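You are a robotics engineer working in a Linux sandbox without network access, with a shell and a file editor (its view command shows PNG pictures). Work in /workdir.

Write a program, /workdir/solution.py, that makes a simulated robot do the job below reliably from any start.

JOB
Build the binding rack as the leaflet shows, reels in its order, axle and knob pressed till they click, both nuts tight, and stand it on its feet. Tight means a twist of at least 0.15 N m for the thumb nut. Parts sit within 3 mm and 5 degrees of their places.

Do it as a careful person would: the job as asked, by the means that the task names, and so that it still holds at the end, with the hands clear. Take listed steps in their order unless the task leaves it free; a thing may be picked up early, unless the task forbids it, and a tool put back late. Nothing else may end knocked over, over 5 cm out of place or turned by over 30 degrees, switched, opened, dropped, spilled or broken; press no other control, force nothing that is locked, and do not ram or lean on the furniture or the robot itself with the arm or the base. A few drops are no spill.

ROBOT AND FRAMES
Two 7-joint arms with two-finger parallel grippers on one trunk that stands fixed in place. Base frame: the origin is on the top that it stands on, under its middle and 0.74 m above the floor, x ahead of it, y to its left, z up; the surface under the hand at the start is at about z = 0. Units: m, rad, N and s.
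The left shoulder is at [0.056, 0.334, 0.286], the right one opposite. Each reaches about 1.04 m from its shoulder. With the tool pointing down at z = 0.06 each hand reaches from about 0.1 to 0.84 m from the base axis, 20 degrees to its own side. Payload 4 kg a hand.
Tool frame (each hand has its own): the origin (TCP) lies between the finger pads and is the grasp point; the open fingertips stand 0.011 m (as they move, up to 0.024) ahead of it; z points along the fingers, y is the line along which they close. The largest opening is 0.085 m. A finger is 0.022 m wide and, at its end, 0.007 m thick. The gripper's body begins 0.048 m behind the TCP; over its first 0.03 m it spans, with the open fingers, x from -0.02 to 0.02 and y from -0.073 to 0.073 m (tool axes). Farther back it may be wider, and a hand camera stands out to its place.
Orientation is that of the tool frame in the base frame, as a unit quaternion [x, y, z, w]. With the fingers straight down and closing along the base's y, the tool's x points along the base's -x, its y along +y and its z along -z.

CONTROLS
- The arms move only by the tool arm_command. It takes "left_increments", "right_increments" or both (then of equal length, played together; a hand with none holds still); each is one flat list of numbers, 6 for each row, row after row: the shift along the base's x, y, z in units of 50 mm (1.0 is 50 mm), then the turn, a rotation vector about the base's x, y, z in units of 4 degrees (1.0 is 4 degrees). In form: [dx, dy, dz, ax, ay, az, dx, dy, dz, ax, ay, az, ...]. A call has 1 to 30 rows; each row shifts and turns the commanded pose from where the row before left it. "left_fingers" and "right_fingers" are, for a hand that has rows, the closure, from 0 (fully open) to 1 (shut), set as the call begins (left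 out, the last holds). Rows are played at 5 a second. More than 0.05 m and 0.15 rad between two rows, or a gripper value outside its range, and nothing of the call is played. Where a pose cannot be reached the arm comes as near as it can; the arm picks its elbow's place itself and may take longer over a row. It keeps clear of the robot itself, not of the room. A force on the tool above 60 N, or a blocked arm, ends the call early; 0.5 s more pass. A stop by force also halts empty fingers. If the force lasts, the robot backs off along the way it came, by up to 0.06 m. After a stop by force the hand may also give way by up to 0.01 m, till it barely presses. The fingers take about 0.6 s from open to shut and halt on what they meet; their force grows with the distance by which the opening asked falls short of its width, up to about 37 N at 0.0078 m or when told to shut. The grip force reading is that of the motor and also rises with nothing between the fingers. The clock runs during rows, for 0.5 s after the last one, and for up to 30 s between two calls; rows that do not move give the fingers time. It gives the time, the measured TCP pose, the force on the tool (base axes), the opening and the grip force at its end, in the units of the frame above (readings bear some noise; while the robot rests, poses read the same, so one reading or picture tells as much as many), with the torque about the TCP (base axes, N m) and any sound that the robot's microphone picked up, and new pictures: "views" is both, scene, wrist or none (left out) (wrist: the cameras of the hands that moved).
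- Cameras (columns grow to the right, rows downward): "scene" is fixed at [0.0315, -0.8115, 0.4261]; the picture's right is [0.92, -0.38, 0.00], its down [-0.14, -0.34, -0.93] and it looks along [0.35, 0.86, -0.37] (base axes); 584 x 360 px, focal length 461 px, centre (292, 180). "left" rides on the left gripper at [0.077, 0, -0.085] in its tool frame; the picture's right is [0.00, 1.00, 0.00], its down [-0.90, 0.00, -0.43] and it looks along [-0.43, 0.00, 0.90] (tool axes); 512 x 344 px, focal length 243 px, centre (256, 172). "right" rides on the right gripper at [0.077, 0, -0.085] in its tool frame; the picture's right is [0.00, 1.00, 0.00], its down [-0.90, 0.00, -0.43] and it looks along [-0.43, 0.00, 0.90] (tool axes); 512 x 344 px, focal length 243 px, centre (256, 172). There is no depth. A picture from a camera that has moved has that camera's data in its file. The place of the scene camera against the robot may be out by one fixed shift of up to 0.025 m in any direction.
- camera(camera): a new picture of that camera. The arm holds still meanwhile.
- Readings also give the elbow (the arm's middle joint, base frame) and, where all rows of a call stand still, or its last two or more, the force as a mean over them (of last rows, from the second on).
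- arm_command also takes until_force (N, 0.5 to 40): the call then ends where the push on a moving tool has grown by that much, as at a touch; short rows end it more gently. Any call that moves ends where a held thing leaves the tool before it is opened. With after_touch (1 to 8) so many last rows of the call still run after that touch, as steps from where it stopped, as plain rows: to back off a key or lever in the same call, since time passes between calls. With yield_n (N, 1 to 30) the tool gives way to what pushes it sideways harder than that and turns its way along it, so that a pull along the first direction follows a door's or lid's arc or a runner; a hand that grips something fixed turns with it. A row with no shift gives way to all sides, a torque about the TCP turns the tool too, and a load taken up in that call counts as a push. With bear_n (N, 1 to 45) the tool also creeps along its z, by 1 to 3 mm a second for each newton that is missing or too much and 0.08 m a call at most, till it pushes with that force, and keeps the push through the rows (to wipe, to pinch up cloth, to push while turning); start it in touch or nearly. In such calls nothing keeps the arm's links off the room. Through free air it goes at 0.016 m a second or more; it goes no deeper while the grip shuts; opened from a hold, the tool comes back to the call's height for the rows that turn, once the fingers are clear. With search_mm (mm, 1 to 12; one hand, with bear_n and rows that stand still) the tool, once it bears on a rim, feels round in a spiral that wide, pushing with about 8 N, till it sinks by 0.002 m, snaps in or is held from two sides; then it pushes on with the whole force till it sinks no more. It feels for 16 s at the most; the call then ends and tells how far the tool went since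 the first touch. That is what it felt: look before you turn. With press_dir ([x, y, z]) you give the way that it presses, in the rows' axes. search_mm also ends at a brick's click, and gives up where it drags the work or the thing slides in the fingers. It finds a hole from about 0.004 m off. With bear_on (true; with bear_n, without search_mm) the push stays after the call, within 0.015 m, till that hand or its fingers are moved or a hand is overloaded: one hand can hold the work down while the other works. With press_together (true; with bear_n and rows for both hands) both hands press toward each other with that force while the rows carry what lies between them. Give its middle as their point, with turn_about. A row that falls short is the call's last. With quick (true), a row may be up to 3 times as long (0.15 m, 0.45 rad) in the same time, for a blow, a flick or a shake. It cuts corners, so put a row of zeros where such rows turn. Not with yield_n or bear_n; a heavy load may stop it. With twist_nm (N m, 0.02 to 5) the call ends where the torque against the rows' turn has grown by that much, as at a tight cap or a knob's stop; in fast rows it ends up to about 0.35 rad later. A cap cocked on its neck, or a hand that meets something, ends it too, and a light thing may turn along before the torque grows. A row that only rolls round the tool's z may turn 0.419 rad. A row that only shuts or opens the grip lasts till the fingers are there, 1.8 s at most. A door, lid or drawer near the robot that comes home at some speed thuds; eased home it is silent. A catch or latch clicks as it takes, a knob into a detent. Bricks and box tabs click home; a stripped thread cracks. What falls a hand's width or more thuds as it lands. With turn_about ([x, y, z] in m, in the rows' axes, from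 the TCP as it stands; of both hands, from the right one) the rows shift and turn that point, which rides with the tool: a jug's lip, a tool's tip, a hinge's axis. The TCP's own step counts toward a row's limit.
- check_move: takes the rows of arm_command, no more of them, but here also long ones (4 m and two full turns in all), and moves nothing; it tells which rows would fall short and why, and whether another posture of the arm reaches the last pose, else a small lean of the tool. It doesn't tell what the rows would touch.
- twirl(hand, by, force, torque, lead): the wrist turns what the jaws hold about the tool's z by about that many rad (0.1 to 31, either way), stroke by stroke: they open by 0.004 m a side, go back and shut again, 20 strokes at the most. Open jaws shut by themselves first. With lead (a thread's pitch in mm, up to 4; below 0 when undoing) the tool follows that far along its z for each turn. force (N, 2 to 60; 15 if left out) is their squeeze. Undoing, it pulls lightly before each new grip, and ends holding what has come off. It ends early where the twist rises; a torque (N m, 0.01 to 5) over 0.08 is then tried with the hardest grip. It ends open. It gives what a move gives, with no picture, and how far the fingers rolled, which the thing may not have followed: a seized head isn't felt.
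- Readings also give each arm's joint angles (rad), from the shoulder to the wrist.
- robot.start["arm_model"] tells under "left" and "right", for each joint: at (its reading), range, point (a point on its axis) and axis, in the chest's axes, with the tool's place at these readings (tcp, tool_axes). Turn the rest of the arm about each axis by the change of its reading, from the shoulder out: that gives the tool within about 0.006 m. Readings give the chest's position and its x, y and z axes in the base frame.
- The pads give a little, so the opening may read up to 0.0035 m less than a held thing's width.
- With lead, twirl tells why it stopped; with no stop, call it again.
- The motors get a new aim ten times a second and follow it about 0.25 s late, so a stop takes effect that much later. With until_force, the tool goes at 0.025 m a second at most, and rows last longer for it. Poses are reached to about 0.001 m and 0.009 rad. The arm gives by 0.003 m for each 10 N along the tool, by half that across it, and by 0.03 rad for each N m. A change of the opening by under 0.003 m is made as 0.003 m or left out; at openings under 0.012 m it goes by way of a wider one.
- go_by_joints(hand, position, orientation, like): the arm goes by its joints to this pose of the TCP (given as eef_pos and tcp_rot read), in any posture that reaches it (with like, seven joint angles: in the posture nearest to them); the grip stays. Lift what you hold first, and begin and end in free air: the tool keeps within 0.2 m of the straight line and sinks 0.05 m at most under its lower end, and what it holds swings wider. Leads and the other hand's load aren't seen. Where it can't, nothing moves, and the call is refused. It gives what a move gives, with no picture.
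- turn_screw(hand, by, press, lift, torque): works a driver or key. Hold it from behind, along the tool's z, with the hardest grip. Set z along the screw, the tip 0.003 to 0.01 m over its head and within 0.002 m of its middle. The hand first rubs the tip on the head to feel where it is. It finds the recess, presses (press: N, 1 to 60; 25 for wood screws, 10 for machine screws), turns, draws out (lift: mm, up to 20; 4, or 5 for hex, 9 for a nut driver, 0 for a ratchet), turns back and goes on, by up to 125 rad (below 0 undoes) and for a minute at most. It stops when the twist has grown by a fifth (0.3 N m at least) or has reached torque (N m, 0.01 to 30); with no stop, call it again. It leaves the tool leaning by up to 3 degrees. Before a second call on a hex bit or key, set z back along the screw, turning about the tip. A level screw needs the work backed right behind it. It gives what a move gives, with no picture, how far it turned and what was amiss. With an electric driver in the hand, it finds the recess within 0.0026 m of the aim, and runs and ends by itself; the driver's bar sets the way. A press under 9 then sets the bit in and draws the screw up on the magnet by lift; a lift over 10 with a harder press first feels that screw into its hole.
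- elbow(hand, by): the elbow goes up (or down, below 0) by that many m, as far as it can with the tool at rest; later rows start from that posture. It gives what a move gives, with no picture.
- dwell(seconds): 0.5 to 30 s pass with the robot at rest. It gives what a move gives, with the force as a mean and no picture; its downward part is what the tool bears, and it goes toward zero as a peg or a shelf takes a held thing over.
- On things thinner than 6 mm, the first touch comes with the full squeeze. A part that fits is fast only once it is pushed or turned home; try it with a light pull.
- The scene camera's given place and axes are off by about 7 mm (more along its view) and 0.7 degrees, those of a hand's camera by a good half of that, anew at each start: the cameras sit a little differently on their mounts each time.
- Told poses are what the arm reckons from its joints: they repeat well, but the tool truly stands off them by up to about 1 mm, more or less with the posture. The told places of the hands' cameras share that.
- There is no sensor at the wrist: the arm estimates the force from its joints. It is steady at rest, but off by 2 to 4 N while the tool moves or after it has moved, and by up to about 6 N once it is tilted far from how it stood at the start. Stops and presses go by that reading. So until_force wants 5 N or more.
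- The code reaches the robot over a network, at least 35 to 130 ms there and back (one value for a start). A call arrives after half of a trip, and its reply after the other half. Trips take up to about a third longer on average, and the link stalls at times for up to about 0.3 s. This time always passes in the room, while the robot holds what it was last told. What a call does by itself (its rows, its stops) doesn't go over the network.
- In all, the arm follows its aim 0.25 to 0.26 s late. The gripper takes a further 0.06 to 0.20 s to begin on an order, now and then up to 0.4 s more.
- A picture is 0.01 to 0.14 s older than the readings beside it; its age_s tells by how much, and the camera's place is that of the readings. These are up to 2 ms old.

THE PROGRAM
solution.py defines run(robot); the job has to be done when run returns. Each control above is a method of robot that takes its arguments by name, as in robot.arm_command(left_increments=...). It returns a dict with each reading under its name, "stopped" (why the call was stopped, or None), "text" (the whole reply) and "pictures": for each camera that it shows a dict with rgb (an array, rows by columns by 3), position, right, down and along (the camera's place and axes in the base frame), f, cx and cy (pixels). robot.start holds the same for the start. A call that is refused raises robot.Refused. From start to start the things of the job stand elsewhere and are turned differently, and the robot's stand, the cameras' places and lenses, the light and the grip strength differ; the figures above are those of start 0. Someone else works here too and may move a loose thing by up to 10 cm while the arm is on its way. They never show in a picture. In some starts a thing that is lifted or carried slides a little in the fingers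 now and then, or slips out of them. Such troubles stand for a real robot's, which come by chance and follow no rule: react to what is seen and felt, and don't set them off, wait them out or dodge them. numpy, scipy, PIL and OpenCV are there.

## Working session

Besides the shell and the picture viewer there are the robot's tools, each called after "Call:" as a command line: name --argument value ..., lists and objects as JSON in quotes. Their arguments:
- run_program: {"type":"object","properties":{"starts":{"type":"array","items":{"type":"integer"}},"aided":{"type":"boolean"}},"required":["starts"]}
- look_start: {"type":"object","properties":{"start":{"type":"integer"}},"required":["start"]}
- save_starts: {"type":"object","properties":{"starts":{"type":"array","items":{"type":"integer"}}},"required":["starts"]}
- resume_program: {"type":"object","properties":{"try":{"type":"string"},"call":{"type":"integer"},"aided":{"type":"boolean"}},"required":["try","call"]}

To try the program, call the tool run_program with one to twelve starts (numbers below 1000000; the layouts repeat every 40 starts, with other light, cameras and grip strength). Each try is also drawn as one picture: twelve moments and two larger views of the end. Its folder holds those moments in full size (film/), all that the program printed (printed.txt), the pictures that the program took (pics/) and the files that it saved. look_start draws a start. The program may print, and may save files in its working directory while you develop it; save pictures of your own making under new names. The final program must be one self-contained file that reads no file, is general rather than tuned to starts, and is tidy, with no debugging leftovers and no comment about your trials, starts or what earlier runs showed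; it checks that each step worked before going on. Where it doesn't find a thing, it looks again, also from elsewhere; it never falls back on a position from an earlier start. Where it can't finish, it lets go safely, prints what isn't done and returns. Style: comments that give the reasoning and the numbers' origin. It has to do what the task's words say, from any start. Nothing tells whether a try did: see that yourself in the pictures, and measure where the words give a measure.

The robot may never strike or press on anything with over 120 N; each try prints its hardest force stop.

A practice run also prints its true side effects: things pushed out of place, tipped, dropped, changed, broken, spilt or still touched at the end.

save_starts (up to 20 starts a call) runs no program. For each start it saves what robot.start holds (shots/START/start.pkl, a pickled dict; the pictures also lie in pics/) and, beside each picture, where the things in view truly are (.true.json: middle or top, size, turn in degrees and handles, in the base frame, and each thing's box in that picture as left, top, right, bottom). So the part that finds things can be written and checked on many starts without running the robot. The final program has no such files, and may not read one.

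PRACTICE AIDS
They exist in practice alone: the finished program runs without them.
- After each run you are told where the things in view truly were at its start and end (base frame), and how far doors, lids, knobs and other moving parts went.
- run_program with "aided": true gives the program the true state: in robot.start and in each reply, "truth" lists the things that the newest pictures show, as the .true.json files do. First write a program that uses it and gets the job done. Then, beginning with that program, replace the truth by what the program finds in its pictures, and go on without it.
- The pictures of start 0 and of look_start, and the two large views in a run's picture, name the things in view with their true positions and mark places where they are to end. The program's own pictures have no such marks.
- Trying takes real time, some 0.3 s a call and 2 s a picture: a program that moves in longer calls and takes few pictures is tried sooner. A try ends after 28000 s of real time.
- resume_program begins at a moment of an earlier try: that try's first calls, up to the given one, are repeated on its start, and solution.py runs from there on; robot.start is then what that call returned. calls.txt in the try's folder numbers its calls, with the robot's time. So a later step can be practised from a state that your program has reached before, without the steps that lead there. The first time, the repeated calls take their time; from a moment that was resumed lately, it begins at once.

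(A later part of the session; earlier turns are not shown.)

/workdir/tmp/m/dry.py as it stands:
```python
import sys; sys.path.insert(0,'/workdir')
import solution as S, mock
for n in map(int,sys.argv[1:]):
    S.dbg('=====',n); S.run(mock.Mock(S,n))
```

```bash
cd /workdir && diff -r src_old9 src
```

```text
diff -r src_old9/b_arm.py src/b_arm.py
181c181
<     def hand_clearance(self, p, R):
---
>     def hand_clearance(self, p, R, fingers=True):
183c183
<         for pose, half, may_touch, cloud in self.boxes:
---
>         for pose, half, may_touch, cloud in self.boxes[0 if fingers else 2:]:
214c214
<     def line_clearance(self, p, R):
---
>     def line_clearance(self, p, R, fingers=True):
216c216
<         return self.hand_clearance(p.reshape(-1, 3), R.reshape(-1, 3, 3)).reshape(p.shape[:2]).min(1)
---
>         return self.hand_clearance(p.reshape(-1, 3), R.reshape(-1, 3, 3), fingers).reshape(p.shape[:2]).min(1)
diff -r src_old9/i_handle.py src/i_handle.py
9a10
> DRAG_LEANS = (-65, -55, -45, -30, 30, -1, 1)
10a12
> DRAG = 0.06      # so far from a wall, a part can be taken as usual
113a116
>     felt_in_vain = False         # whether the last search for a hole came to nothing
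253a257,259
>                 # It may have slid along the camera's line of sight, so a second try in this
>                 # grip is not worth making. Only the axle can be seen from the side as well.
>                 thing.mishaps += thing.kind != 'axle'
270,271c276,278
<         # A second try casts wider.
<         cloud = np.random.default_rng(0).normal(size=(1500, 3)) * spread * (1.5 if thing.mishaps else 1)
---
>         # After a search in vain, the next one casts wider.
>         cloud = np.random.default_rng(0).normal(size=(1500, 3)) * spread * (1.5 if self.felt_in_vain else 1)
>         self.felt_in_vain = True
285a293
>                 self.felt_in_vain = bool(stopped)
300a309,312
>     def obstacles(self, thing):
>         """Spheres for all that a thing could be in the way of."""
>         return np.vstack([self.fixtures, spheres_of(t for t in self.things if thing not in (t, t.carrier) and not t.lost)])
> 
303,304c315
<         others = np.vstack([self.fixtures, spheres_of(
<             t for t in self.things if t is not thing and t.carrier is not thing and not t.lost)])
---
>         others = self.obstacles(thing)
342c353
<             ranked += [(cost + dice.uniform(0, 0.3 * min(thing.rescues - 1, 3)), gap, grip, at)
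---
>             ranked += [(cost + dice.uniform(0, 0.3 * np.clip(thing.rescues - 1, 0, 3)), gap, grip, at)
352a364,377
>     def ways_off(self, thing):
>         """(cost, heading) for the directions that lead a part away from what is nearest to it."""
>         own, others = thing.balls(), self.obstacles(thing)
> 
>         def gap(shift):
>             apart = np.linalg.norm(own[:, None, :3] + shift - others[:, :3], axis=2) - others[:, 3]
>             return (np.hstack([apart, self.corner - own[:, :2] - shift[:2]]) - own[:, 3:]).min()
> 
>         now = gap(0 * Z)
>         for toward in np.radians(np.arange(0, 360, 15)) if thing.kind in TURNED else []:
>             gains = [gap(share * DRAG * level(toward)) - now for share in (0.2, 0.5, 1)]
>             if min(gains) > -0.001 and gains[-1] > 0.01:
>                 yield -20 * sum(gains), toward
> 
354,362c379,396
<         """Ways for shut fingertips to come to 22 mm before a part's middle and 6 mm over it, and to go back level."""
<         top, options = (thing.balls() @ (0, 0, 1, 1)).max(), []
<         for side, (cost, lean) in itertools.product(range(0, 360, 15), enumerate((-65, -60, -55))):
<             out = -level(np.radians(side))
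<             grip = Grip(thing.kind, lean, flat(thing.middle) + 0.022 * out, side, 0.001, top + 0.005)
<             grip.opening, end = 0, grip.pose.moved(0.08 * out)
<             options.append((cost - 20 * (self.corner - end.p[:2]).min(), [end.raised(0.06), grip.pose, end], grip))
<         ways = [way for hand in HANDS for way in self.ways(
<             hand, options, opening=0, mate=thing, others=self.at_home(other(hand)))]
---
>         """Ways for shut fingertips to come in level, 5 mm over a part, and to go back.
> 
>         Their lowest edge is to press on the middle of a flat top, or behind the crest of a
>         round one. They are thinner than the planner takes them to be, so for the last
>         stretch only the rest of the hand is checked.
>         """
>         top, past, options, ways = (thing.balls() @ (0, 0, 1, 1)).max(), 0.008 if thing.fallen else -0.002, [], []
>         for (cost, toward), (rank, lean) in itertools.product(self.ways_off(thing), enumerate(DRAG_LEANS)):
>             out, edge = level(toward), np.sqrt(2) * FINGER_HALF * np.sin(np.radians(abs(lean) - 45)) * (abs(lean) > 5)
>             grip = Grip(thing.kind, lean, flat(thing.middle) + (edge - past) * out,
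>                         np.degrees(toward) + 180 * (lean < 0), 0.001, top + 0.005)
>             grip.opening, end = 0, grip.pose.moved(DRAG * out)
>             options.append((cost + 0.4 * rank, [end.raised(0.06), grip.pose.moved((0.018 + past) * out), end], grip))
>         for hand in HANDS if options else []:
>             room = dict(opening=0, mate=thing, snug=True, others=self.at_home(other(hand)))
>             clear = self.room(hand, **room).line_clearance(
>                 *sample_lines([[grip.pose] for *_, grip in options]), fingers=False)
>             ways += self.ways(hand, list(itertools.compress(options, clear > 0)), **room)
366c400
<         """Pull a part away from the wall by pressing on its top; False if the fingers cannot get there."""
---
>         """Pull a part toward the open by pressing on its top; False if the fingers cannot get there."""
375,379c409
<         # The fingers' ends are thinner than the planner takes them to be, so the rest goes by
<         # touch. Over a flat top they need not reach past the part; a round one has to be
<         # pressed behind its crest.
<         over = near.moved(thing.middle - middle - (0.026 if thing.fallen else 0.015) * out)
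<         if self.move(hand, over, step=0.003, touch=TOUCH):
---
>         if self.move(hand, way.tag.pose.moved(thing.middle - middle), step=0.003, touch=TOUCH):
383,384c413,414
<         self.rows(hand, [[0, 0, -0.0015, 0, 0, 0]] + [[*0.005 * out, 0, 0, 0]] * 18)
<         thing.pose, thing.leads = thing.pose.moved(0.09 * out), []
---
>         self.rows(hand, [[0, 0, -0.0015, 0, 0, 0]] + [[*DRAG / 12 * out, 0, 0, 0]] * 12)
>         thing.pose, thing.leads = thing.pose.moved(DRAG * out), []
diff -r src_old9/k_job.py src/k_job.py
150,151c150
<             return True
<         return thing.kind in TURNED and (thing.middle[:2] > self.corner - 0.08).any() and self.drag(thing)
---
>         return bool(hand) or self.drag(thing)
177c176,177
<         cleared away to give the next try more room.
---
>         moved so that the first thing can at least be got out, or else just cleared away to
>         give the next try more room.
179c179
<         def helps(thing, pose):
---
>         def helps(thing, pose=Pose((-2, 0, 0)), aim=wanted):
181c181
<                 return wanted()
---
>                 return aim()
185a186,188
>         def within_reach():
>             return things[0] is self.frame or any(self.rescue_ways(things[0])) or any(self.drag_ways(things[0]))
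> 
187c190
<         culprits = things[:1] + [thing for thing in neighbours if helps(thing, Pose((-2, 0, 0)))]
---
>         culprits = things[:1] + list(filter(helps, neighbours))
190a194,196
>                 or not within_reach() and any(
>                     helps(thing, aim=within_reach) and self.relocate(thing, spots(thing), within_reach)
>                     for thing in neighbours + things[1:])
```

```bash
cd /workdir && cat tmp/c550.py; echo ------; cat tmp/mk436.py; echo ------; cat exp/dev.py; echo -----; ls exp; ls runs | tail -8; ls runs/052* | head -40
```

```text
import sys; sys.path.insert(0,'tmp')
from dry import *
J,_=job_at('053_start550',403); J.__class__=Dry; J.log=[]
J.frame.pose=lying((0.3535,-0.052,0),np.radians(148))
s=[t for t in J.all('sleeve') if t.carrier is not J.frame][0]
L=J.all('leaflet')[0]; print('leaflet',L.pose.p,np.degrees(L.pose.yaw),J.corner,J.done)
P=resting_poses('sleeve',True)[0]; print(P.R[:,2])
s.put_on(None,lying(0*Z,np.radians(68)-heading(P.R[:,2]))@P); s.pose=s.pose.moved(flat(np.array((0.508,0.016,0))-s.middle)); print(s.middle,s.pose.R[:,2])
J.go_home('left'); s.rescues=1
print('plans',any(J.plans([s],J.place_for(J.done))),'rescue',len(list(itertools.islice(J.rescue_ways(s),2))))
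with supposing(J.frame,Pose((-2,0,0))):
    print('no frame: plans',any(J.plans([s],J.place_for(J.done))),'rescue',len(list(itertools.islice(J.rescue_ways(s),2))))
for p in J.free_poses(J.frame)[:60]:
    w=J.shifts(p)
    with supposing(J.frame,p): r=w and len(list(itertools.islice(J.rescue_ways(s),1)))
    if w: print(p.p.round(2),round(np.degrees(p.yaw)),'dist %.2f'%np.linalg.norm(p.p-s.middle),bool(w),r)
c=time.process_time()
try: J.step(); print('OK')
except Trouble as e: print('FAIL',e)
print(J.log,time.process_time()-c)
------
import os,sys,pickle
os.chdir('/workdir/runs/x436'); sys.path.insert(0,'/workdir')
import lib
d=pickle.load(open('/workdir/tmp/j436.pkl','rb'))
exec(open('/workdir/exp/dev.py').read(),lib.__dict__)
job=lib.Job.__new__(lib.Job); job.__dict__.update(d)
for k,r in enumerate(job.frame.riders): r.seat=lib.STEPS[k][1]
job.heard['snap']=1; nut=job.all('nut')[0]; nut.lost=True; nut.pose=nut.pose.moved((0.02,-0.005,0.1))
lib._N[0]=480; lib.ckpt(job)
------


# ---- development harness
import pickle as _pk, time as _tm
np.set_printoptions(precision=4, suppress=True, linewidth=170)
_LOG=open('dev.txt','w'); _NV=[0]; _N=[0]; _T0=_tm.time()
_print=print
def dbg(*a): _print(*a,file=_LOG,flush=True)
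_call=Hands.call
def _call2(self,control,**k):
    _N[0]+=1
    try: st=_call(self,control,**k)
    except Exception as e: dbg(_N[0],'REFUSED',control,e); raise
    h=k.get('hand') or ('left' if 'left_increments' in k else 'right'); o=self.reading
    ex=[l[:150] for l in o['text'].split('\n') if not l.startswith(('left_','right_','chest','t:','left joints','right joints'))]
    n=len(k.get(h+'_increments',[]))//6
    ex=[e for e in ex if e]
    if n==1 and len(k)==1 and not ex: return st
    dbg(' ',_N[0],'t%.0f'%o['t'],'r%.0f'%(_tm.time()-_T0),control[:5],h[0],n or '',{a:(round(b,2) if isinstance(b,float) else b) for a,b in k.items() if a not in('hand','position','orientation','like') and 'incr' not in a} or '',np.array(o[h+'_eef_pos']),'F',np.array(o[h+'_ft_force']),'w',o[h+'_gripper_width'],('dq %.2f'%np.abs(np.array(k['like'])-self.joints(h)).max()) if 'like' in k else '',ex or '')
    return st
Hands.call=_call2
_K={'frame':'rack frame','spacer':'spacer ring','reel':'binding reel','sleeve':'rail sleeve','cheek':'end cheek','axle':'reel axle','nut':'thumb nut','knob':'axle knob','holder':'rail holder'}
def _mid(t): return t.pose.at((0,-0.033,0.1075)) if t.kind=='frame' else t.middle
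_vinit=View.__init__
def _vinit2(self,picture,mount,tool,opening,parts):
    _vinit(self,picture,mount,tool,opening,parts)
    import sys; f=sys._getframe(1); st=[]
    while f and len(st)<5: st.append(f.f_code.co_name); f=f.f_back
    hand=sys._getframe(1).f_locals.get('hand'); H=sys._getframe(1).f_locals.get('self')
    things=[(t.kind,t.name,t.pose.p,t.pose.R,t.lost) for t in getattr(H,'things',[])]
    self.n=_N[0]
    for tr in (getattr(getattr(H,'robot',None),'_truth',None) or []) if things else []:
        c=[t for t in H.things if _K.get(t.kind)==tr['name'] and t.kind!='holder']
        if c:
            e,t=min(((_mid(t)-tr['centre'],t) for t in c),key=lambda x:np.linalg.norm(x[0]))
            if np.linalg.norm(e)>(0.004 if t in H.held.values() else 0.008): dbg('    OFF v%d'%_N[0],tr['name'],tr['centre'],'tilt',tr['tilt'],'nearest',t.name,(e*1000).round(0),'held' if t in H.held.values() else '','lost' if any(t.lost for t in c) else '')
    _VIEWS=open('views_%02d.pkl'%(_NV[0]//50),'ab'); _NV[0]+=1
    _pk.dump(dict(n=_N[0],hand=hand,corner=getattr(H,'corner',None),carriers=[t.carrier and H.things.index(t.carrier) for t in getattr(H,'things',[])],stack=st,picture=picture,mount=mount.copy(),p=tool.p,R=tool.R,opening=opening,parts=parts,things=things,truth=getattr(getattr(H,'robot',None),'_truth',None)),_VIEWS); _VIEWS.close()
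View.__init__=_vinit2
class _Robot:
    def __init__(s,r): s._r=r; s._truth=r.start.get('truth')
    def __getattr__(s,a): return getattr(s._r,a)
    def camera(s,**k):
        _N[0]+=1; o=s._r.camera(**k); s._truth=o.get('truth'); return o
    def check_move(s,**k):
        _N[0]+=1; return s._r.check_move(**k)
def _true(H,thing):
    K={'frame':'rack frame','spacer':'spacer ring','reel':'binding reel','sleeve':'rail sleeve','cheek':'end cheek','axle':'reel axle','nut':'thumb nut','knob':'axle knob','holder':'rail holder'}
    m=_mid(thing)
    c=[t for t in getattr(H.robot,'_truth',None) or [] if t['name']==K[thing.kind]]
    if not c: return ''
    t=min(c,key=lambda t:np.linalg.norm(t['centre']-m))
    return 'est-true %s tilt %s'%(((m-t['centre'])*1000).round(1),t.get('tilt'))+(' dyaw %.1f'%np.degrees(wrap(thing.pose.yaw-np.radians(t['yaw']))) if thing.kind in BOARDS else '')
_last=[]
_fit=fit
def fit(*a,**k):
    _last.append(_fit(*a,**k)); return _last[-1]
def _wrap(name,get):
    f=getattr(Lookout,name)
    def g(self,view,x,*a,**k):
        t=get(self,x); p=t.pose; _last.clear(); r='LOST'
        try: r=f(self,view,x,*a,**k); return r
        finally: dbg('   ',name,'v%s'%([v.n for v in view] if isinstance(view,list) else view.n),t.name,r,' '.join('%d/%.2f'%l[0] for l in _last),'moved',((t.middle-(p@t.pose.inverse()).at(t.middle))*1000).round(1),'turn',np.degrees(to_rotvec(t.pose.R@p.R.T)).round(1),_true(self,t))
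    setattr(Lookout,name,g)
_wrap('measure',lambda s,x:x); _wrap('measure_hold',lambda s,x:s.held[x])
def _trace(cls,name,before=None,after=None):
    f=getattr(cls,name)
    def g(self,*a,**k):
        if before: dbg('==',name,*before(self,*a,**k))
        c=_tm.process_time(); r=f(self,*a,**k)
        if after: dbg('   ',name,'->',*after(self,r,*a,**k),'cpu %.0f'%(_tm.process_time()-c))
        return r
    setattr(cls,name,g)
_trace(Handler,'take',lambda s,t,w:(t.name,t.pose.p,w.hand,'lean %.0f'%np.degrees(w.tag.lean),'side %.0f'%np.degrees(heading(w.poses[-1].R[:,0])),'cost %.2f'%w.cost))
_trace(Handler,'feel_in',lambda s,h,top:('SHORT',s.held[h].name,s.held[h].pose.p,top),lambda s,r,h,top:(r,s.held[h].pose.p))
_trace(Handler,'lower',None,lambda s,r,h,pl:(s.held[h].name,'off seat',((s.held[h].pose.p-pl.pose.p)*1000).round(1)))
_trace(Job,'put_down',lambda s,h:(h,s.held[h].name))
_trace(Lookout,'find',lambda s,t,pl=():(t.name,t.pose.p,len(pl)),lambda s,r,t,pl=():(t.middle,'tilt %.0f'%np.degrees(np.arccos(np.clip(t.pose.R[2,2],-1,1))),'ASKEW' if t.askew else '',t.carrier and t.carrier.name,_true(s,t)))
_SEARCH=open('searches.pkl','wb'); _sight=Search.sightings
def _sight2(s,places,hints=()):
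    T=s.known+[s.thing]+s.thing.riders; c=_tm.process_time()
    _pk.dump(dict(views=[v.n for v in s.views],low=s.low,high=s.high,things=[(t.kind,t.colour,t.pose.p,t.pose.R,T.index(t.carrier) if t.carrier in T else None) for t in T],k=len(s.known),places=[(c_ and T.index(c_),p.p,p.R) for c_,p in places if c_ is None or c_ in T]),_SEARCH); _SEARCH.flush()
    r=_sight(s,places,hints)
    dbg('    sightings v%d'%s.views[0].n,len(s.views),'size %.2f'%(s.high-s.low).max(),' | '.join('%.2f %s t%.0f%s%s'%(x.score,x.middle.round(3),np.degrees(np.arccos(np.clip(x.seat.R[2,2],-1,1))),' A'*bool(x.askew),' seat'*bool(x.carrier)) for x in r[:4]),'cpu %.0f'%(_tm.process_time()-c))
    return r
Search.sightings=_sight2
_trace(Job,'rescue',lambda s,t:(t.name,t.middle,t.rescues),lambda s,r,t:(r,))
_trace(Handler,'bring',lambda s,h,pl:(h,s.held[h].name,pl.carrier and pl.carrier.name,pl.pose.p,pl.pose.R[:,2].round(1)))
_trace(RackHandler,'reach_round',lambda s,w:(w.hand,'lean %.0f'%np.degrees(w.tag.lean),w.tag.pose.p,'cost %.2f'%w.cost,'route',len(w.poses),'frame',s.frame.pose.p,'yaw %.0f'%np.degrees(s.frame.pose.yaw)))
_trace(Job,'make_room',lambda s,w,th:([t.name for t in th],),lambda s,r,w,th:())
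_trace(RackHandler,'wrench',None,lambda s,r,h,n,*a:(r,'turns %.2f'%(n.turned/2/np.pi)))
_trace(RackHandler,'screw_plans',None,lambda s,r,n:([(round(c,2),h.hand,t[0].tag) for c,h,t in r[:4]],))
def print(*a): _print(*a); dbg('PRINT',*a)
import io as _io, base64 as _b64, zlib as _zl, types as _ty, traceback as _tb
class _P(_pk.Pickler):
    def persistent_id(s,o):
        if isinstance(o,Pose):
            for k,(_,seat) in enumerate(STEPS):
                if o is seat: return 'STEP%d'%k
        if isinstance(o,(type,_ty.FunctionType)) and globals().get(o.__name__) is o and o.__module__==Pose.__module__: return o.__name__
class _U(_pk.Unpickler):
    def persistent_load(s,n): return STEPS[int(n[4:])][1] if n.startswith('STEP') else globals()[n]
def ckpt(job,label='',**extra):
    d={k:v for k,v in job.__dict__.items() if k not in('robot',)}
    d['reading']={k:v for k,v in job.reading.items() if k not in('pictures','truth')}
    with open('ck_%d.pkl'%_N[0],'wb') as f: _P(f).dump((d,extra))
    dbg('## ckpt',_N[0],label)
def _ck(cls,name):
    if not hasattr(cls,name): return
    f=getattr(cls,name)
    def g(self,*a,**k):
        ckpt(self,name+' %d'%self.done); return f(self,*a,**k)
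    setattr(cls,name,g)
for _n in ('step','lower','tighten','stand_up','press_home','find_lost_'): _ck(Job,_n)
_STATE=None
def experiment(job,extra): job.build()
_run=run
def run(robot):
    _pk.dump({k:v for k,v in robot.start.items() if k!='pictures'},open('start.pkl','wb'))
    try:
        if _STATE:
            d,extra=_U(_io.BytesIO(_zl.decompress(_b64.b64decode(_STATE[1])))).load(); _N[0]=_STATE[0]
            job=Job.__new__(Job); job.__dict__.update(d); job.robot=_Robot(robot)
            if not hasattr(job,'done'):
                job.done=len(job.frame.riders); job.fast=set(job.frame.riders[:1]); job.way_out=dict.fromkeys(HANDS)
                for k,r in enumerate(job.frame.riders): r.seat=STEPS[k][1]
            for t in job.things: t.__dict__.setdefault('turned',0.0); t.__dict__.setdefault('askew',False); t.__dict__.setdefault('mishaps',0); t.__dict__.setdefault('rescues',0); t.__dict__.setdefault('leads',[])
            job.__dict__.setdefault('cleared',set()); job.__dict__.setdefault('mishaps',0)
            if isinstance(job.heard,list): job.heard=collections.Counter(snap=sum(t.kind in ONE_WAY for t in job.fast)); job.tight=job.fast
            experiment(job,extra)
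        else: _run(_Robot(robot))
    except Exception: dbg(_tb.format_exc(limit=-3)); print('EXC',_tb.format_exc().splitlines()[-1])
    finally: dbg('real %.0f s, cpu %.0f s'%(_tm.time()-_T0,_tm.process_time()))
-----
base.py
cal.py
dev.py
drop.py
e1.py
e2.py
e20.py
e21.py
e22.py
e3.py
e30.py
e4.py
e5.py
e6.py
k27.py
k50.py
kin.py
nut.py
slip.py
slipC.py
w39.py
w436.py
w50.py
wall.py
x.py
x1.py
052_start554
052_start557
053_start533
053_start543
053_start550
054_start550
055_start550
x436
runs/052_start520:
calls.txt
film
film.png
pics
printed.txt
solution.py

runs/052_start523:
calls.txt
film
film.png
pics
printed.txt
solution.py

runs/052_start526:
calls.txt
film
film.png
pics
printed.txt
solution.py

runs/052_start529:
calls.txt
film
film.png
pics
printed.txt
solution.py

runs/052_start533:
calls.txt
film
film.png
pics
printed.txt
solution.py
```

```bash
cd /workdir && cat src/k_job.py
```

```text
# ---------------------------------------------------------------------------------- the job
STACK = [('spacer', SPACER_SEATS[0])] + [
    step for k in range(4) for step in (('reel', REEL_SEATS[k]), ('spacer', SPACER_SEATS[k + 1]))]
STEPS = ([('axle', AXLE_SEAT)] + STACK + [('sleeve', seat) for seat in SLEEVE_SEATS]
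         + [('cheek', CHEEK_SEAT)] + [('nut', seat) for seat in NUT_SEATS] + [('knob', KNOB_SEAT)])
THREAD = 0.019           # length of a rod's thread, at whose end a part can rest on the shank
# How far over its seat a part may stop and be let go. A nut sinks 6 mm before its thread
# catches. The cheek has to be past the rods' shoulders, 8 mm over its seat.
SLACK = {'axle': 0.008, 'cheek': 0.004, 'nut': 0.0102, 'knob': 0.007}
# Where else over its seat a part can come to rest on its shaft.
PERCHES = {'nut': (0.003, 0.0065), 'knob': (0.002,), 'axle': (0.003,)}
# How hard a push fit is pressed while it is held. At about 27 N it slides between the pads,
# and then the palm pushes the axle on; the knob is better finished with the fingertips.
PRESS_IN_GRIP = {'axle': 50, 'knob': 27}
TRIES = 10


class Job(RackHandler):
    def __init__(self, robot):
        super().__init__(robot)
        self.done = 0            # how many steps are finished
        self.tight = set()       # the nuts that have been tightened
        self.cleared = set()     # things that were moved out of the way for the task at hand

    @property
    def push_fits(self):
        return [part for part in self.frame.riders if part.kind in PRESS_IN_GRIP]

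    def place_for(self, step):
        kind, seat = STEPS[step]
        return Place(self.frame, seat, AXLE_STUB if kind == 'axle' else TIP_Z - seat.p[2], SLACK.get(kind, 0.008))

    def parts_for(self, step):
        kind, seat = STEPS[step]
        colour = self.order[REEL_SEATS.index(seat)] if kind == 'reel' else None
        return [part for part in self.all(kind) if part.colour == colour and part not in self.frame.riders[:step]]

    def likely_places(self, thing):
        """Where a lost thing may well be, as (carrier or None, seat).

        The rack lies or stands; a part may have slid down its shaft or back into the holder.
        """
        if thing is self.frame:
            degrees = np.degrees(np.arccos(np.clip(thing.pose.R[2, 2], -1, 1)))
            poses = [tipped(thing.pose, end - degrees) for end in (0, 90)]
            return [(None, pose.raised(z - pose.p[2])) for pose, z in zip(poses, (0, -FOOT))]
        seats = [(place.carrier, place.seat) for place in self.holder_places(thing)]
        if self.done < len(STEPS) and thing in self.parts_for(self.done):
            seat = STEPS[self.done][1]
            seats += [(self.frame, seat.raised(dz)) for dz in (0, *PERCHES.get(thing.kind, ()))]
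            if thing.kind in ('sleeve', 'cheek'):
                seats += [(self.frame, Pose(flat(seat.p) + (TIP_Z - THREAD) * Z))]
        unmoved = [(thing.carrier, thing.seat)] if thing.carrier or thing.pose.p[2] < 0.002 else []
        return unmoved + [(carrier, seat) for carrier, seat in seats
                          if np.hypot(*(carrier.pose.at(seat.p) - thing.pose.p)[:2]) < 0.1]

    def find_lost(self):
        """Find what is astray, carriers and tall parts first. One search may show that more is missing."""
        for _ in self.things:
            lost = [thing for thing in self.things if thing.lost]
            if not lost:
                return
            thing = max(lost, key=lambda thing: (len(thing.riders), thing.kind in BOARDS, thing.height))
            self.find(thing, self.likely_places(thing))
        raise Trouble('things keep going astray')

    def spare_places(self, thing, hold, opening):
        """Yield places to be rid of a part that is held like this.

        It is to stand on the bench, or else to lie there so that it can be taken up for its
        seat, or to go back into the holder. Failing all that, it goes down just as it sits
        in the fingers. A few mm are left for fingertips that reach past it.
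        """
        def on_bench(attitudes, yaws):
            return [Place(None, spot @ lying(0.004 * Z, np.radians(yaw)) @ attitude, slack=0.03)
                    for spot, attitude, yaw in itertools.product(spots, attitudes, yaws)]

        kind, spots, tool = thing.kind, self.free_poses(thing)[:8], Pose(R=tool_axes(0))
        if kind != 'axle':
            yield from on_bench([Pose(), flipped(Pose(), thing)][:1 if kind in ('knob', 'cheek') else 2], [0])
        if kind != 'cheek':
            yield from self.handiest(thing, on_bench(resting_poses(kind, True)[:1], range(0, 360, 30)))
        yield from self.holder_places(thing)
        lowest = min(box_corners(tool @ pose, half)[:, 2].min() for pose, half in hand_boxes(opening) + thing.boxes(hold))
        yield from on_bench([tool.raised(-lowest) @ hold], range(0, 360, 120))

    def handiest(self, thing, places):
        """Of places for a part to lie in, those from which it can be brought to its seat, the best first."""
        seat = self.place_for(next(k for k in range(self.done, len(STEPS)) if thing in self.parts_for(k)))
        with supposing(thing, places[0].seat):
            usable = [(put.cost, hand, grip) for hand, grip in itertools.product(HANDS, grips(thing, (38, 48)))
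                      for put in self.put_ways(hand, thing, grip.pose.inverse(), grip.opening, seat)[:1]]
        costs = {}
        for place, (cost, hand, grip) in itertools.product(places, usable):
            with supposing(thing, place.seat):
                for way in self.take_ways(hand, thing, grip)[:1]:
                    costs[place] = min(costs.get(place, np.inf), cost + way.cost)
        # If it has been laid down before to no avail, the next best place gets its turn.
        return np.roll(sorted(costs, key=costs.get), min(0, 1 - thing.rescues))

    def put_down(self, hand):
        """Get rid of the held part, and see how it comes to lie."""
        thing = self.held[hand]
        load = thing, self.hold[hand], thing.gripped + SPARE_OPENING
        self.go_home(other(hand))
        place = next((place for place in self.spare_places(*load) if self.reach(self.put_ways(hand, *load, place)[:2])), None)
        if place:
            self.lower(hand, place)
        else:
            # With no way to anywhere better, it is set on whatever is under it.
            top = self.pose(hand)
            self.way_out[hand] = load[2], top.p[2], top
            self.move(hand, top.raised(-top.p[2]), step=0.005, touch=TOUCH)
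            place = Place(None, thing.pose)
        self.let_go(hand, place)
        if not place.carrier:
            self.find(thing)

    def unjam(self, axle):
        """Right the axle if it stands aslant in a hole; pulled out like that, it would lift the board."""
        holes = [Place(carrier, seat) for carrier, seat in self.likely_places(axle)
                 if carrier and np.linalg.norm(carrier.pose.at(seat.p) - axle.pose.p) < AXLE_STUB]
        righting = Pose(axle.pose.p, swing(axle.pose.R[:, 2], Z)) @ Pose(-axle.pose.p)
        for way in self.rescue_ways(axle) if holes and not axle.fallen else []:
            hand, opening, poses = way.hand, way.tag.opening, [righting @ pose for pose in way.poses]
            room = dict(opening=opening, without=axle, others=self.at_home(other(hand)))
            if self.ways(hand, [(0, poses, None)], **room) and self.approach(way):
                self.take(axle, way)
                self.way_out[hand] = opening, 0, poses[0]
                self.move(hand, self.tool_for(hand, Pose(axle.pose.p)), step=0.004, touch=TOUCH + 3)
                self.move(hand, self.pose(hand).raised(-AXLE_STUB), step=0.002, touch=TOUCH)
                self.let_go(hand, holes[0])
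                return True
        return False

    def rescue(self, thing):
        """Take a part out of an awkward spot, and put it in the open; False if nothing serves."""
        thing.rescues += 1
        if thing.kind == 'axle' and thing.rescues < 3 and self.unjam(thing):
            return True
        touching = {t.carrier or t for t in self.things
                    if t is not thing and t.kind != 'leaflet' and room_taken(thing, [t], 0.005)}
        hand = self.fetch((thing, way) for way in self.rescue_ways(thing))
        if hand:
            # What it was caught on may have come along for a bit.
            view = self.look(hand)
            for near in touching:
                self.measure(view, near)
            self.put_down(hand)
        return bool(hand) or self.drag(thing)

    def relocate(self, thing, poses, wanted):
        """Move a thing to the first of these poses that it can get to and where wanted() holds."""
        for pose in poses:
            place = Place(None, pose)
            if thing is self.frame:
                ways = self.shifts(pose)
            else:
                ways = list(itertools.islice(self.plans([thing], place), 2))
            with supposing(thing, pose):
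                if not (ways and wanted()):
                    continue
            if thing is self.frame:
                if self.move_rack(ways):
                    return True
            elif hand := self.fetch(ways):
                self.lower(hand, place)
                self.let_go(hand, place)
                return True
        return False

    def make_room(self, wanted, things):
        """Move one of these things, or of their neighbours, to where wanted() holds.

        Grips with room to spare come first. If no single move does it, a neighbour is
        moved so that the first thing can at least be got out, or else just cleared away to
        give the next try more room.
        """
        def helps(thing, pose=Pose((-2, 0, 0)), aim=wanted):
            with supposing(thing, pose):
                return aim()

        def spots(thing):
            return self.free_poses(thing)[:60 if thing.kind in BOARDS else 6]

        def within_reach():
            return things[0] is self.frame or any(self.rescue_ways(things[0])) or any(self.drag_ways(things[0]))

        neighbours = self.neighbours(things)
        culprits = things[:1] + list(filter(helps, neighbours))
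        if (any(self.relocate(thing, spots(thing), wanted) for thing in culprits)
                or any(thing is not self.frame and any(helps(thing, pose) for pose in spots(thing)[:2])
                       and self.rescue(thing) for thing in culprits)
                or not within_reach() and any(
                    helps(thing, aim=within_reach) and self.relocate(thing, spots(thing), within_reach)
                    for thing in neighbours + things[1:])
                or any(self.relocate(thing, spots(thing), wanted) for thing in things[1:])):
            return
        for thing in neighbours:
            away = [pose for pose in self.free_poses(thing)
                    if all(np.linalg.norm(pose.p - near.middle) > 0.25 for near in things)]
            if thing not in self.cleared and self.relocate(thing, away[:6], lambda: True):
                return self.cleared.add(thing)
        raise NoRoom(things)

    def workable(self):
        """Whether, with the frame where it is, a hand gets to each seat and to both nuts with ease."""
        before = [(thing, thing.carrier, thing.seat) for thing in self.things if thing.carrier is not self.frame]
        try:
            for step in range(self.done, len(STEPS)):
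                place, part = self.place_for(step), self.parts_for(step)[0]
                part.put_on(self.frame, place.seat)
                if part.kind == 'nut':
                    costs = (cost - 1 for cost, *_ in self.screw_plans(part))
                else:
                    costs = (way.cost for grip in grips(part, USUAL_LEANS.get(part.kind, (38, 0))) for hand in HANDS
                             for way in self.put_ways(hand, part, grip.pose.inverse(), grip.opening, place))
                if not any(cost < EASY for cost in costs):
                    return False
            return True
        finally:
            for thing, carrier, seat in before:
                thing.put_on(carrier, seat)

    def neighbours(self, things):
        """The loose things near these, the nearest first."""
        loose = {t: min(np.linalg.norm(flat(t.middle - thing.middle)) for thing in things) for t in self.things
                 if t.carrier is None and t.kind not in ('leaflet', 'holder', 'axle') and t not in things}
        return sorted((t for t in loose if loose[t] < 0.3), key=loose.get)

    def install(self):
        """Put the next part on."""
        place, parts = self.place_for(self.done), self.parts_for(self.done)
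        if any(part.carrier is self.frame and part.seat.distance(place.seat)[0] < place.slack for part in parts):
            return
        hand = next((hand for hand in HANDS if self.held[hand] in parts), None)
        for _ in range(5):
            hand = hand or self.fetch(self.plans(parts, place))
            if hand:
                part = self.held[hand]
                part.turned = 0.0
                self.lower(hand, place)
                if part.kind in PRESS_IN_GRIP:
                    self.press(hand, len(self.push_fits) + 1, PRESS_IN_GRIP[part.kind])
                return self.let_go(hand, place)
            self.make_room(lambda: any(self.plans(parts, place)),
                           [part for part in parts if part.carrier is None][:1] + [self.frame])
        raise Trouble(f'the {parts[0].name} cannot be taken as its seat requires')

    def press_home(self):
        """If a push fit has not clicked, or has come out again, press on the topmost one with shut fingertips."""
        wanted, part = len(self.push_fits), self.push_fits[-1]
        if self.clicks >= wanted:
            return
        top = part.pose.at((0, 0, part.height)) + (finger_reach(0) + 0.025) * Z
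        ways = []
        for hand in HANDS:
            poses = [Pose(top, tool_axes(side)) for side in np.radians(np.arange(0, 360, 30))]
            ways += self.ways(hand, [(0, [pose.raised(0.03), pose.raised(-0.025)], None) for pose in poses],
                              opening=0.0, mate=self.frame, others=self.at_home(other(hand)))
        for way in sorted(ways, key=lambda way: way.cost)[:6]:
            hand = way.hand
            self.go_home(other(hand))
            if self.reach([way]):
                self.measure(self.look(hand), self.frame)
                self.set_opening(hand, 0)
                self.way_out[hand] = 0, way.poses[0].p[2], way.poses[0]
                self.settle(hand, Pose(flat(part.pose.p) + top[2] * Z, way.poses[0].R))
                touched = self.move(hand, self.pose(hand).raised(-0.032), step=0.004, touch=TOUCH)
                if touched:
                    self.press(hand, wanted)
                # Short of home it stands at least 2 mm higher. If it is down, its click went unheard.
                if self.clicks < wanted and not (touched and self.pose(hand).p[2] < top[2] - 0.024):
                    part.lost = True
                    raise Trouble(f'the {part.name} did not click')
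                self.heard['snap'] += wanted - self.clicks
                self.withdraw(hand)
                return
        raise Trouble(f'no free way leads to the top of the {part.name}')

    def tighten(self, nut):
        for _ in range(3):
            if self.screw(nut, self.screw_plans(nut)):
                return
            self.make_room(lambda: self.screw_plans(nut), [self.frame])
        raise Trouble('the hands find no room to tighten a nut')

    def step(self):
        """Put the next part on, and make it fast if it is one of those. The last step stands the rack up."""
        if self.done == len(STEPS):
            self.stand_up()
        else:
            self.install()
            part = self.frame.riders[self.done]
            if part.kind == 'nut' and part not in self.tight:
                self.tighten(part)
                self.tight.add(part)
            self.press_home()
        self.done += 1

    def stand_up(self):
        """Tip the rack onto its feet, first turning it to where an arm can do that with ease."""
        for limit in EASY * np.array([1, 1.5, 2, 3]):
            if self.frame.fallen:
                return
            self.press_home()
            if self.move_rack(self.tippings(limit)):
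                return
            with contextlib.suppress(NoRoom):
                self.make_room(lambda: self.tippings(limit), [self.frame])
        raise Trouble('the hands find no room to stand the rack up')

    def sort_out(self):
        """Make a fresh start: hands out of close quarters and empty, all things found and in the open."""
        for hand in sorted(HANDS, key=lambda hand: -self.pose(hand).p[2]):
            self.withdraw(hand)
        self.find_lost()
        self.done = min(self.done, len(self.frame.riders))
        # The part that is due gets a second try before it is put down and taken anew.
        due = self.parts_for(self.done) if len(self.frame.riders) == self.done < len(STEPS) else []
        for hand, thing in self.held.items():
            if thing and (thing not in due or thing.mishaps > 1):
                self.put_down(hand)
        for thing in self.things:
            if thing.askew and not any(self.held.values()):
                self.rescue(thing)

    def persist(self, task):
        """Do a task; after each mishap sort things out and go at it again."""
        self.cleared.clear()
        tries = 0
        while tries < TRIES:
            try:
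                self.sort_out()
                return task()
            except (Trouble, self.robot.Refused) as mishap:
                print('Mishap:', mishap)
                tries += 1
                self.mishaps += 1
                for thing in filter(None, self.held.values()):
                    thing.mishaps += not self.frame.lost
                if isinstance(mishap, NoRoom):
                    # Only if things lie otherwise than thought can planning again help.
                    tries += 3
                    for thing in mishap.things:
                        thing.lost = True
        raise Trouble('that did not get better with more tries')

    def prepare(self):
        """While the frame is bare and easy to carry, move it if it lies badly for the work to come."""
        for _ in range(4):
            if self.workable():
                return
            with contextlib.suppress(NoRoom):
                self.make_room(self.workable, [self.frame])

    def build(self):
        self.persist(self.prepare)
        while self.done <= len(STEPS):
            self.persist(self.step)

    def park(self):
        """Put down what the hands still hold and take them out of the way, as far as that works."""
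        for action, hand in itertools.product((self.withdraw, self.put_down, self.go_home), HANDS):
            if self.homes and (self.held[hand] or action != self.put_down):
                with contextlib.suppress(Trouble, self.robot.Refused):
                    action(hand)


def run(robot):
    job = Job(robot)
    try:
        job.survey()
        job.build()
    except (Trouble, robot.Refused) as mishap:
        left = [kind for kind, _ in STEPS[job.done:]]
        print(f'Stopped: {mishap}. Not done:', ', '.join(left + ['standing the rack up']))
    else:
        print('The rack is built and stands on its feet.' if job.clicks >= len(job.push_fits) else
              'The rack stands on its feet. Not done: the knob or the axle has come out again.')
    job.park()
```

```bash
cd /workdir && (time ./py tmp/c550.py) 2>&1 | tail -15; cat tmp/endm.py; ./py tmp/endm.py 052
```

```text
[ 0.24 -0.02  0.  ] 0 dist 0.27 True 1
[ 0.33 -0.1   0.  ] 90 dist 0.22 True 0
[ 0.4  -0.08  0.  ] 180 dist 0.15 True 0
[ 0.38 -0.12  0.  ] 135 dist 0.19 True 0
[ 0.21 -0.05  0.  ] 90 dist 0.31 True 1
[ 0.17 -0.1   0.  ] 90 dist 0.36 True 1
[ 0.21 -0.15  0.  ] 90 dist 0.34 True 1
[ 0.22 -0.13  0.  ] 45 dist 0.32 True 1
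[ 0.18 -0.08  0.  ] 45 dist 0.34 True 1
OK
['ROOM(sleeve', 'RESCUE(', 'found-fallen', 'True)', '4s)', 'ROOM(sleeve', 'RESCUE(', 'sl:l35/2.5', 'found-fallen', 'True)', '11s)', 'sl:l38/1.8'] 16.334085766

real	0m38.805s
user	0m36.091s
sys	0m2.700s
import sys,glob,cv2,numpy as np,json
tiles=[]
for d in sorted(glob.glob(f'runs/{sys.argv[1]}_*')):
    fs=sorted(glob.glob(d+'/pics/*.png'),key=lambda f:int(f.split('/')[-1].split('_')[0]))
    im=cv2.imread(fs[-1])[:300,76:436]; im=np.clip(im*(105/im.mean()),0,255).astype(np.uint8)
    im=cv2.resize(im,(240,200),interpolation=cv2.INTER_AREA)
    sc=cv2.imread(sorted(glob.glob(d+'/film/*.png'))[-1])
    g=sc.min(2); m=(cv2.cvtColor(sc,cv2.COLOR_BGR2HSV)[...,1]>90)
    h=cv2.cvtColor(sc,cv2.COLOR_BGR2HSV); teal=(abs(h[...,0].astype(int)-88)<14)&(h[...,1]>70); teal[:,:330]=0; teal[290:]=0
    ys,xs=np.nonzero(teal); k=(ys+0.5*xs).argmax() if len(ys) else None
    y,x=(ys[k],xs[k]) if k is not None else (220,440)
    c=cv2.resize(cv2.getRectSubPix(sc,(70,100),(float(x),float(y))),(140,200),interpolation=cv2.INTER_CUBIC)
    c=np.clip(c*1.4,0,255).astype(np.uint8)
    t=np.hstack([im,c]); cv2.putText(t,d.split('start')[1],(4,16),0,0.6,(0,255,255),2); tiles.append(t)
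while len(tiles)%4: tiles.append(tiles[0]*0)
cv2.imwrite('tmp/a.png',np.vstack([np.hstack(tiles[i:i+4]) for i in range(0,len(tiles),4)]))
```

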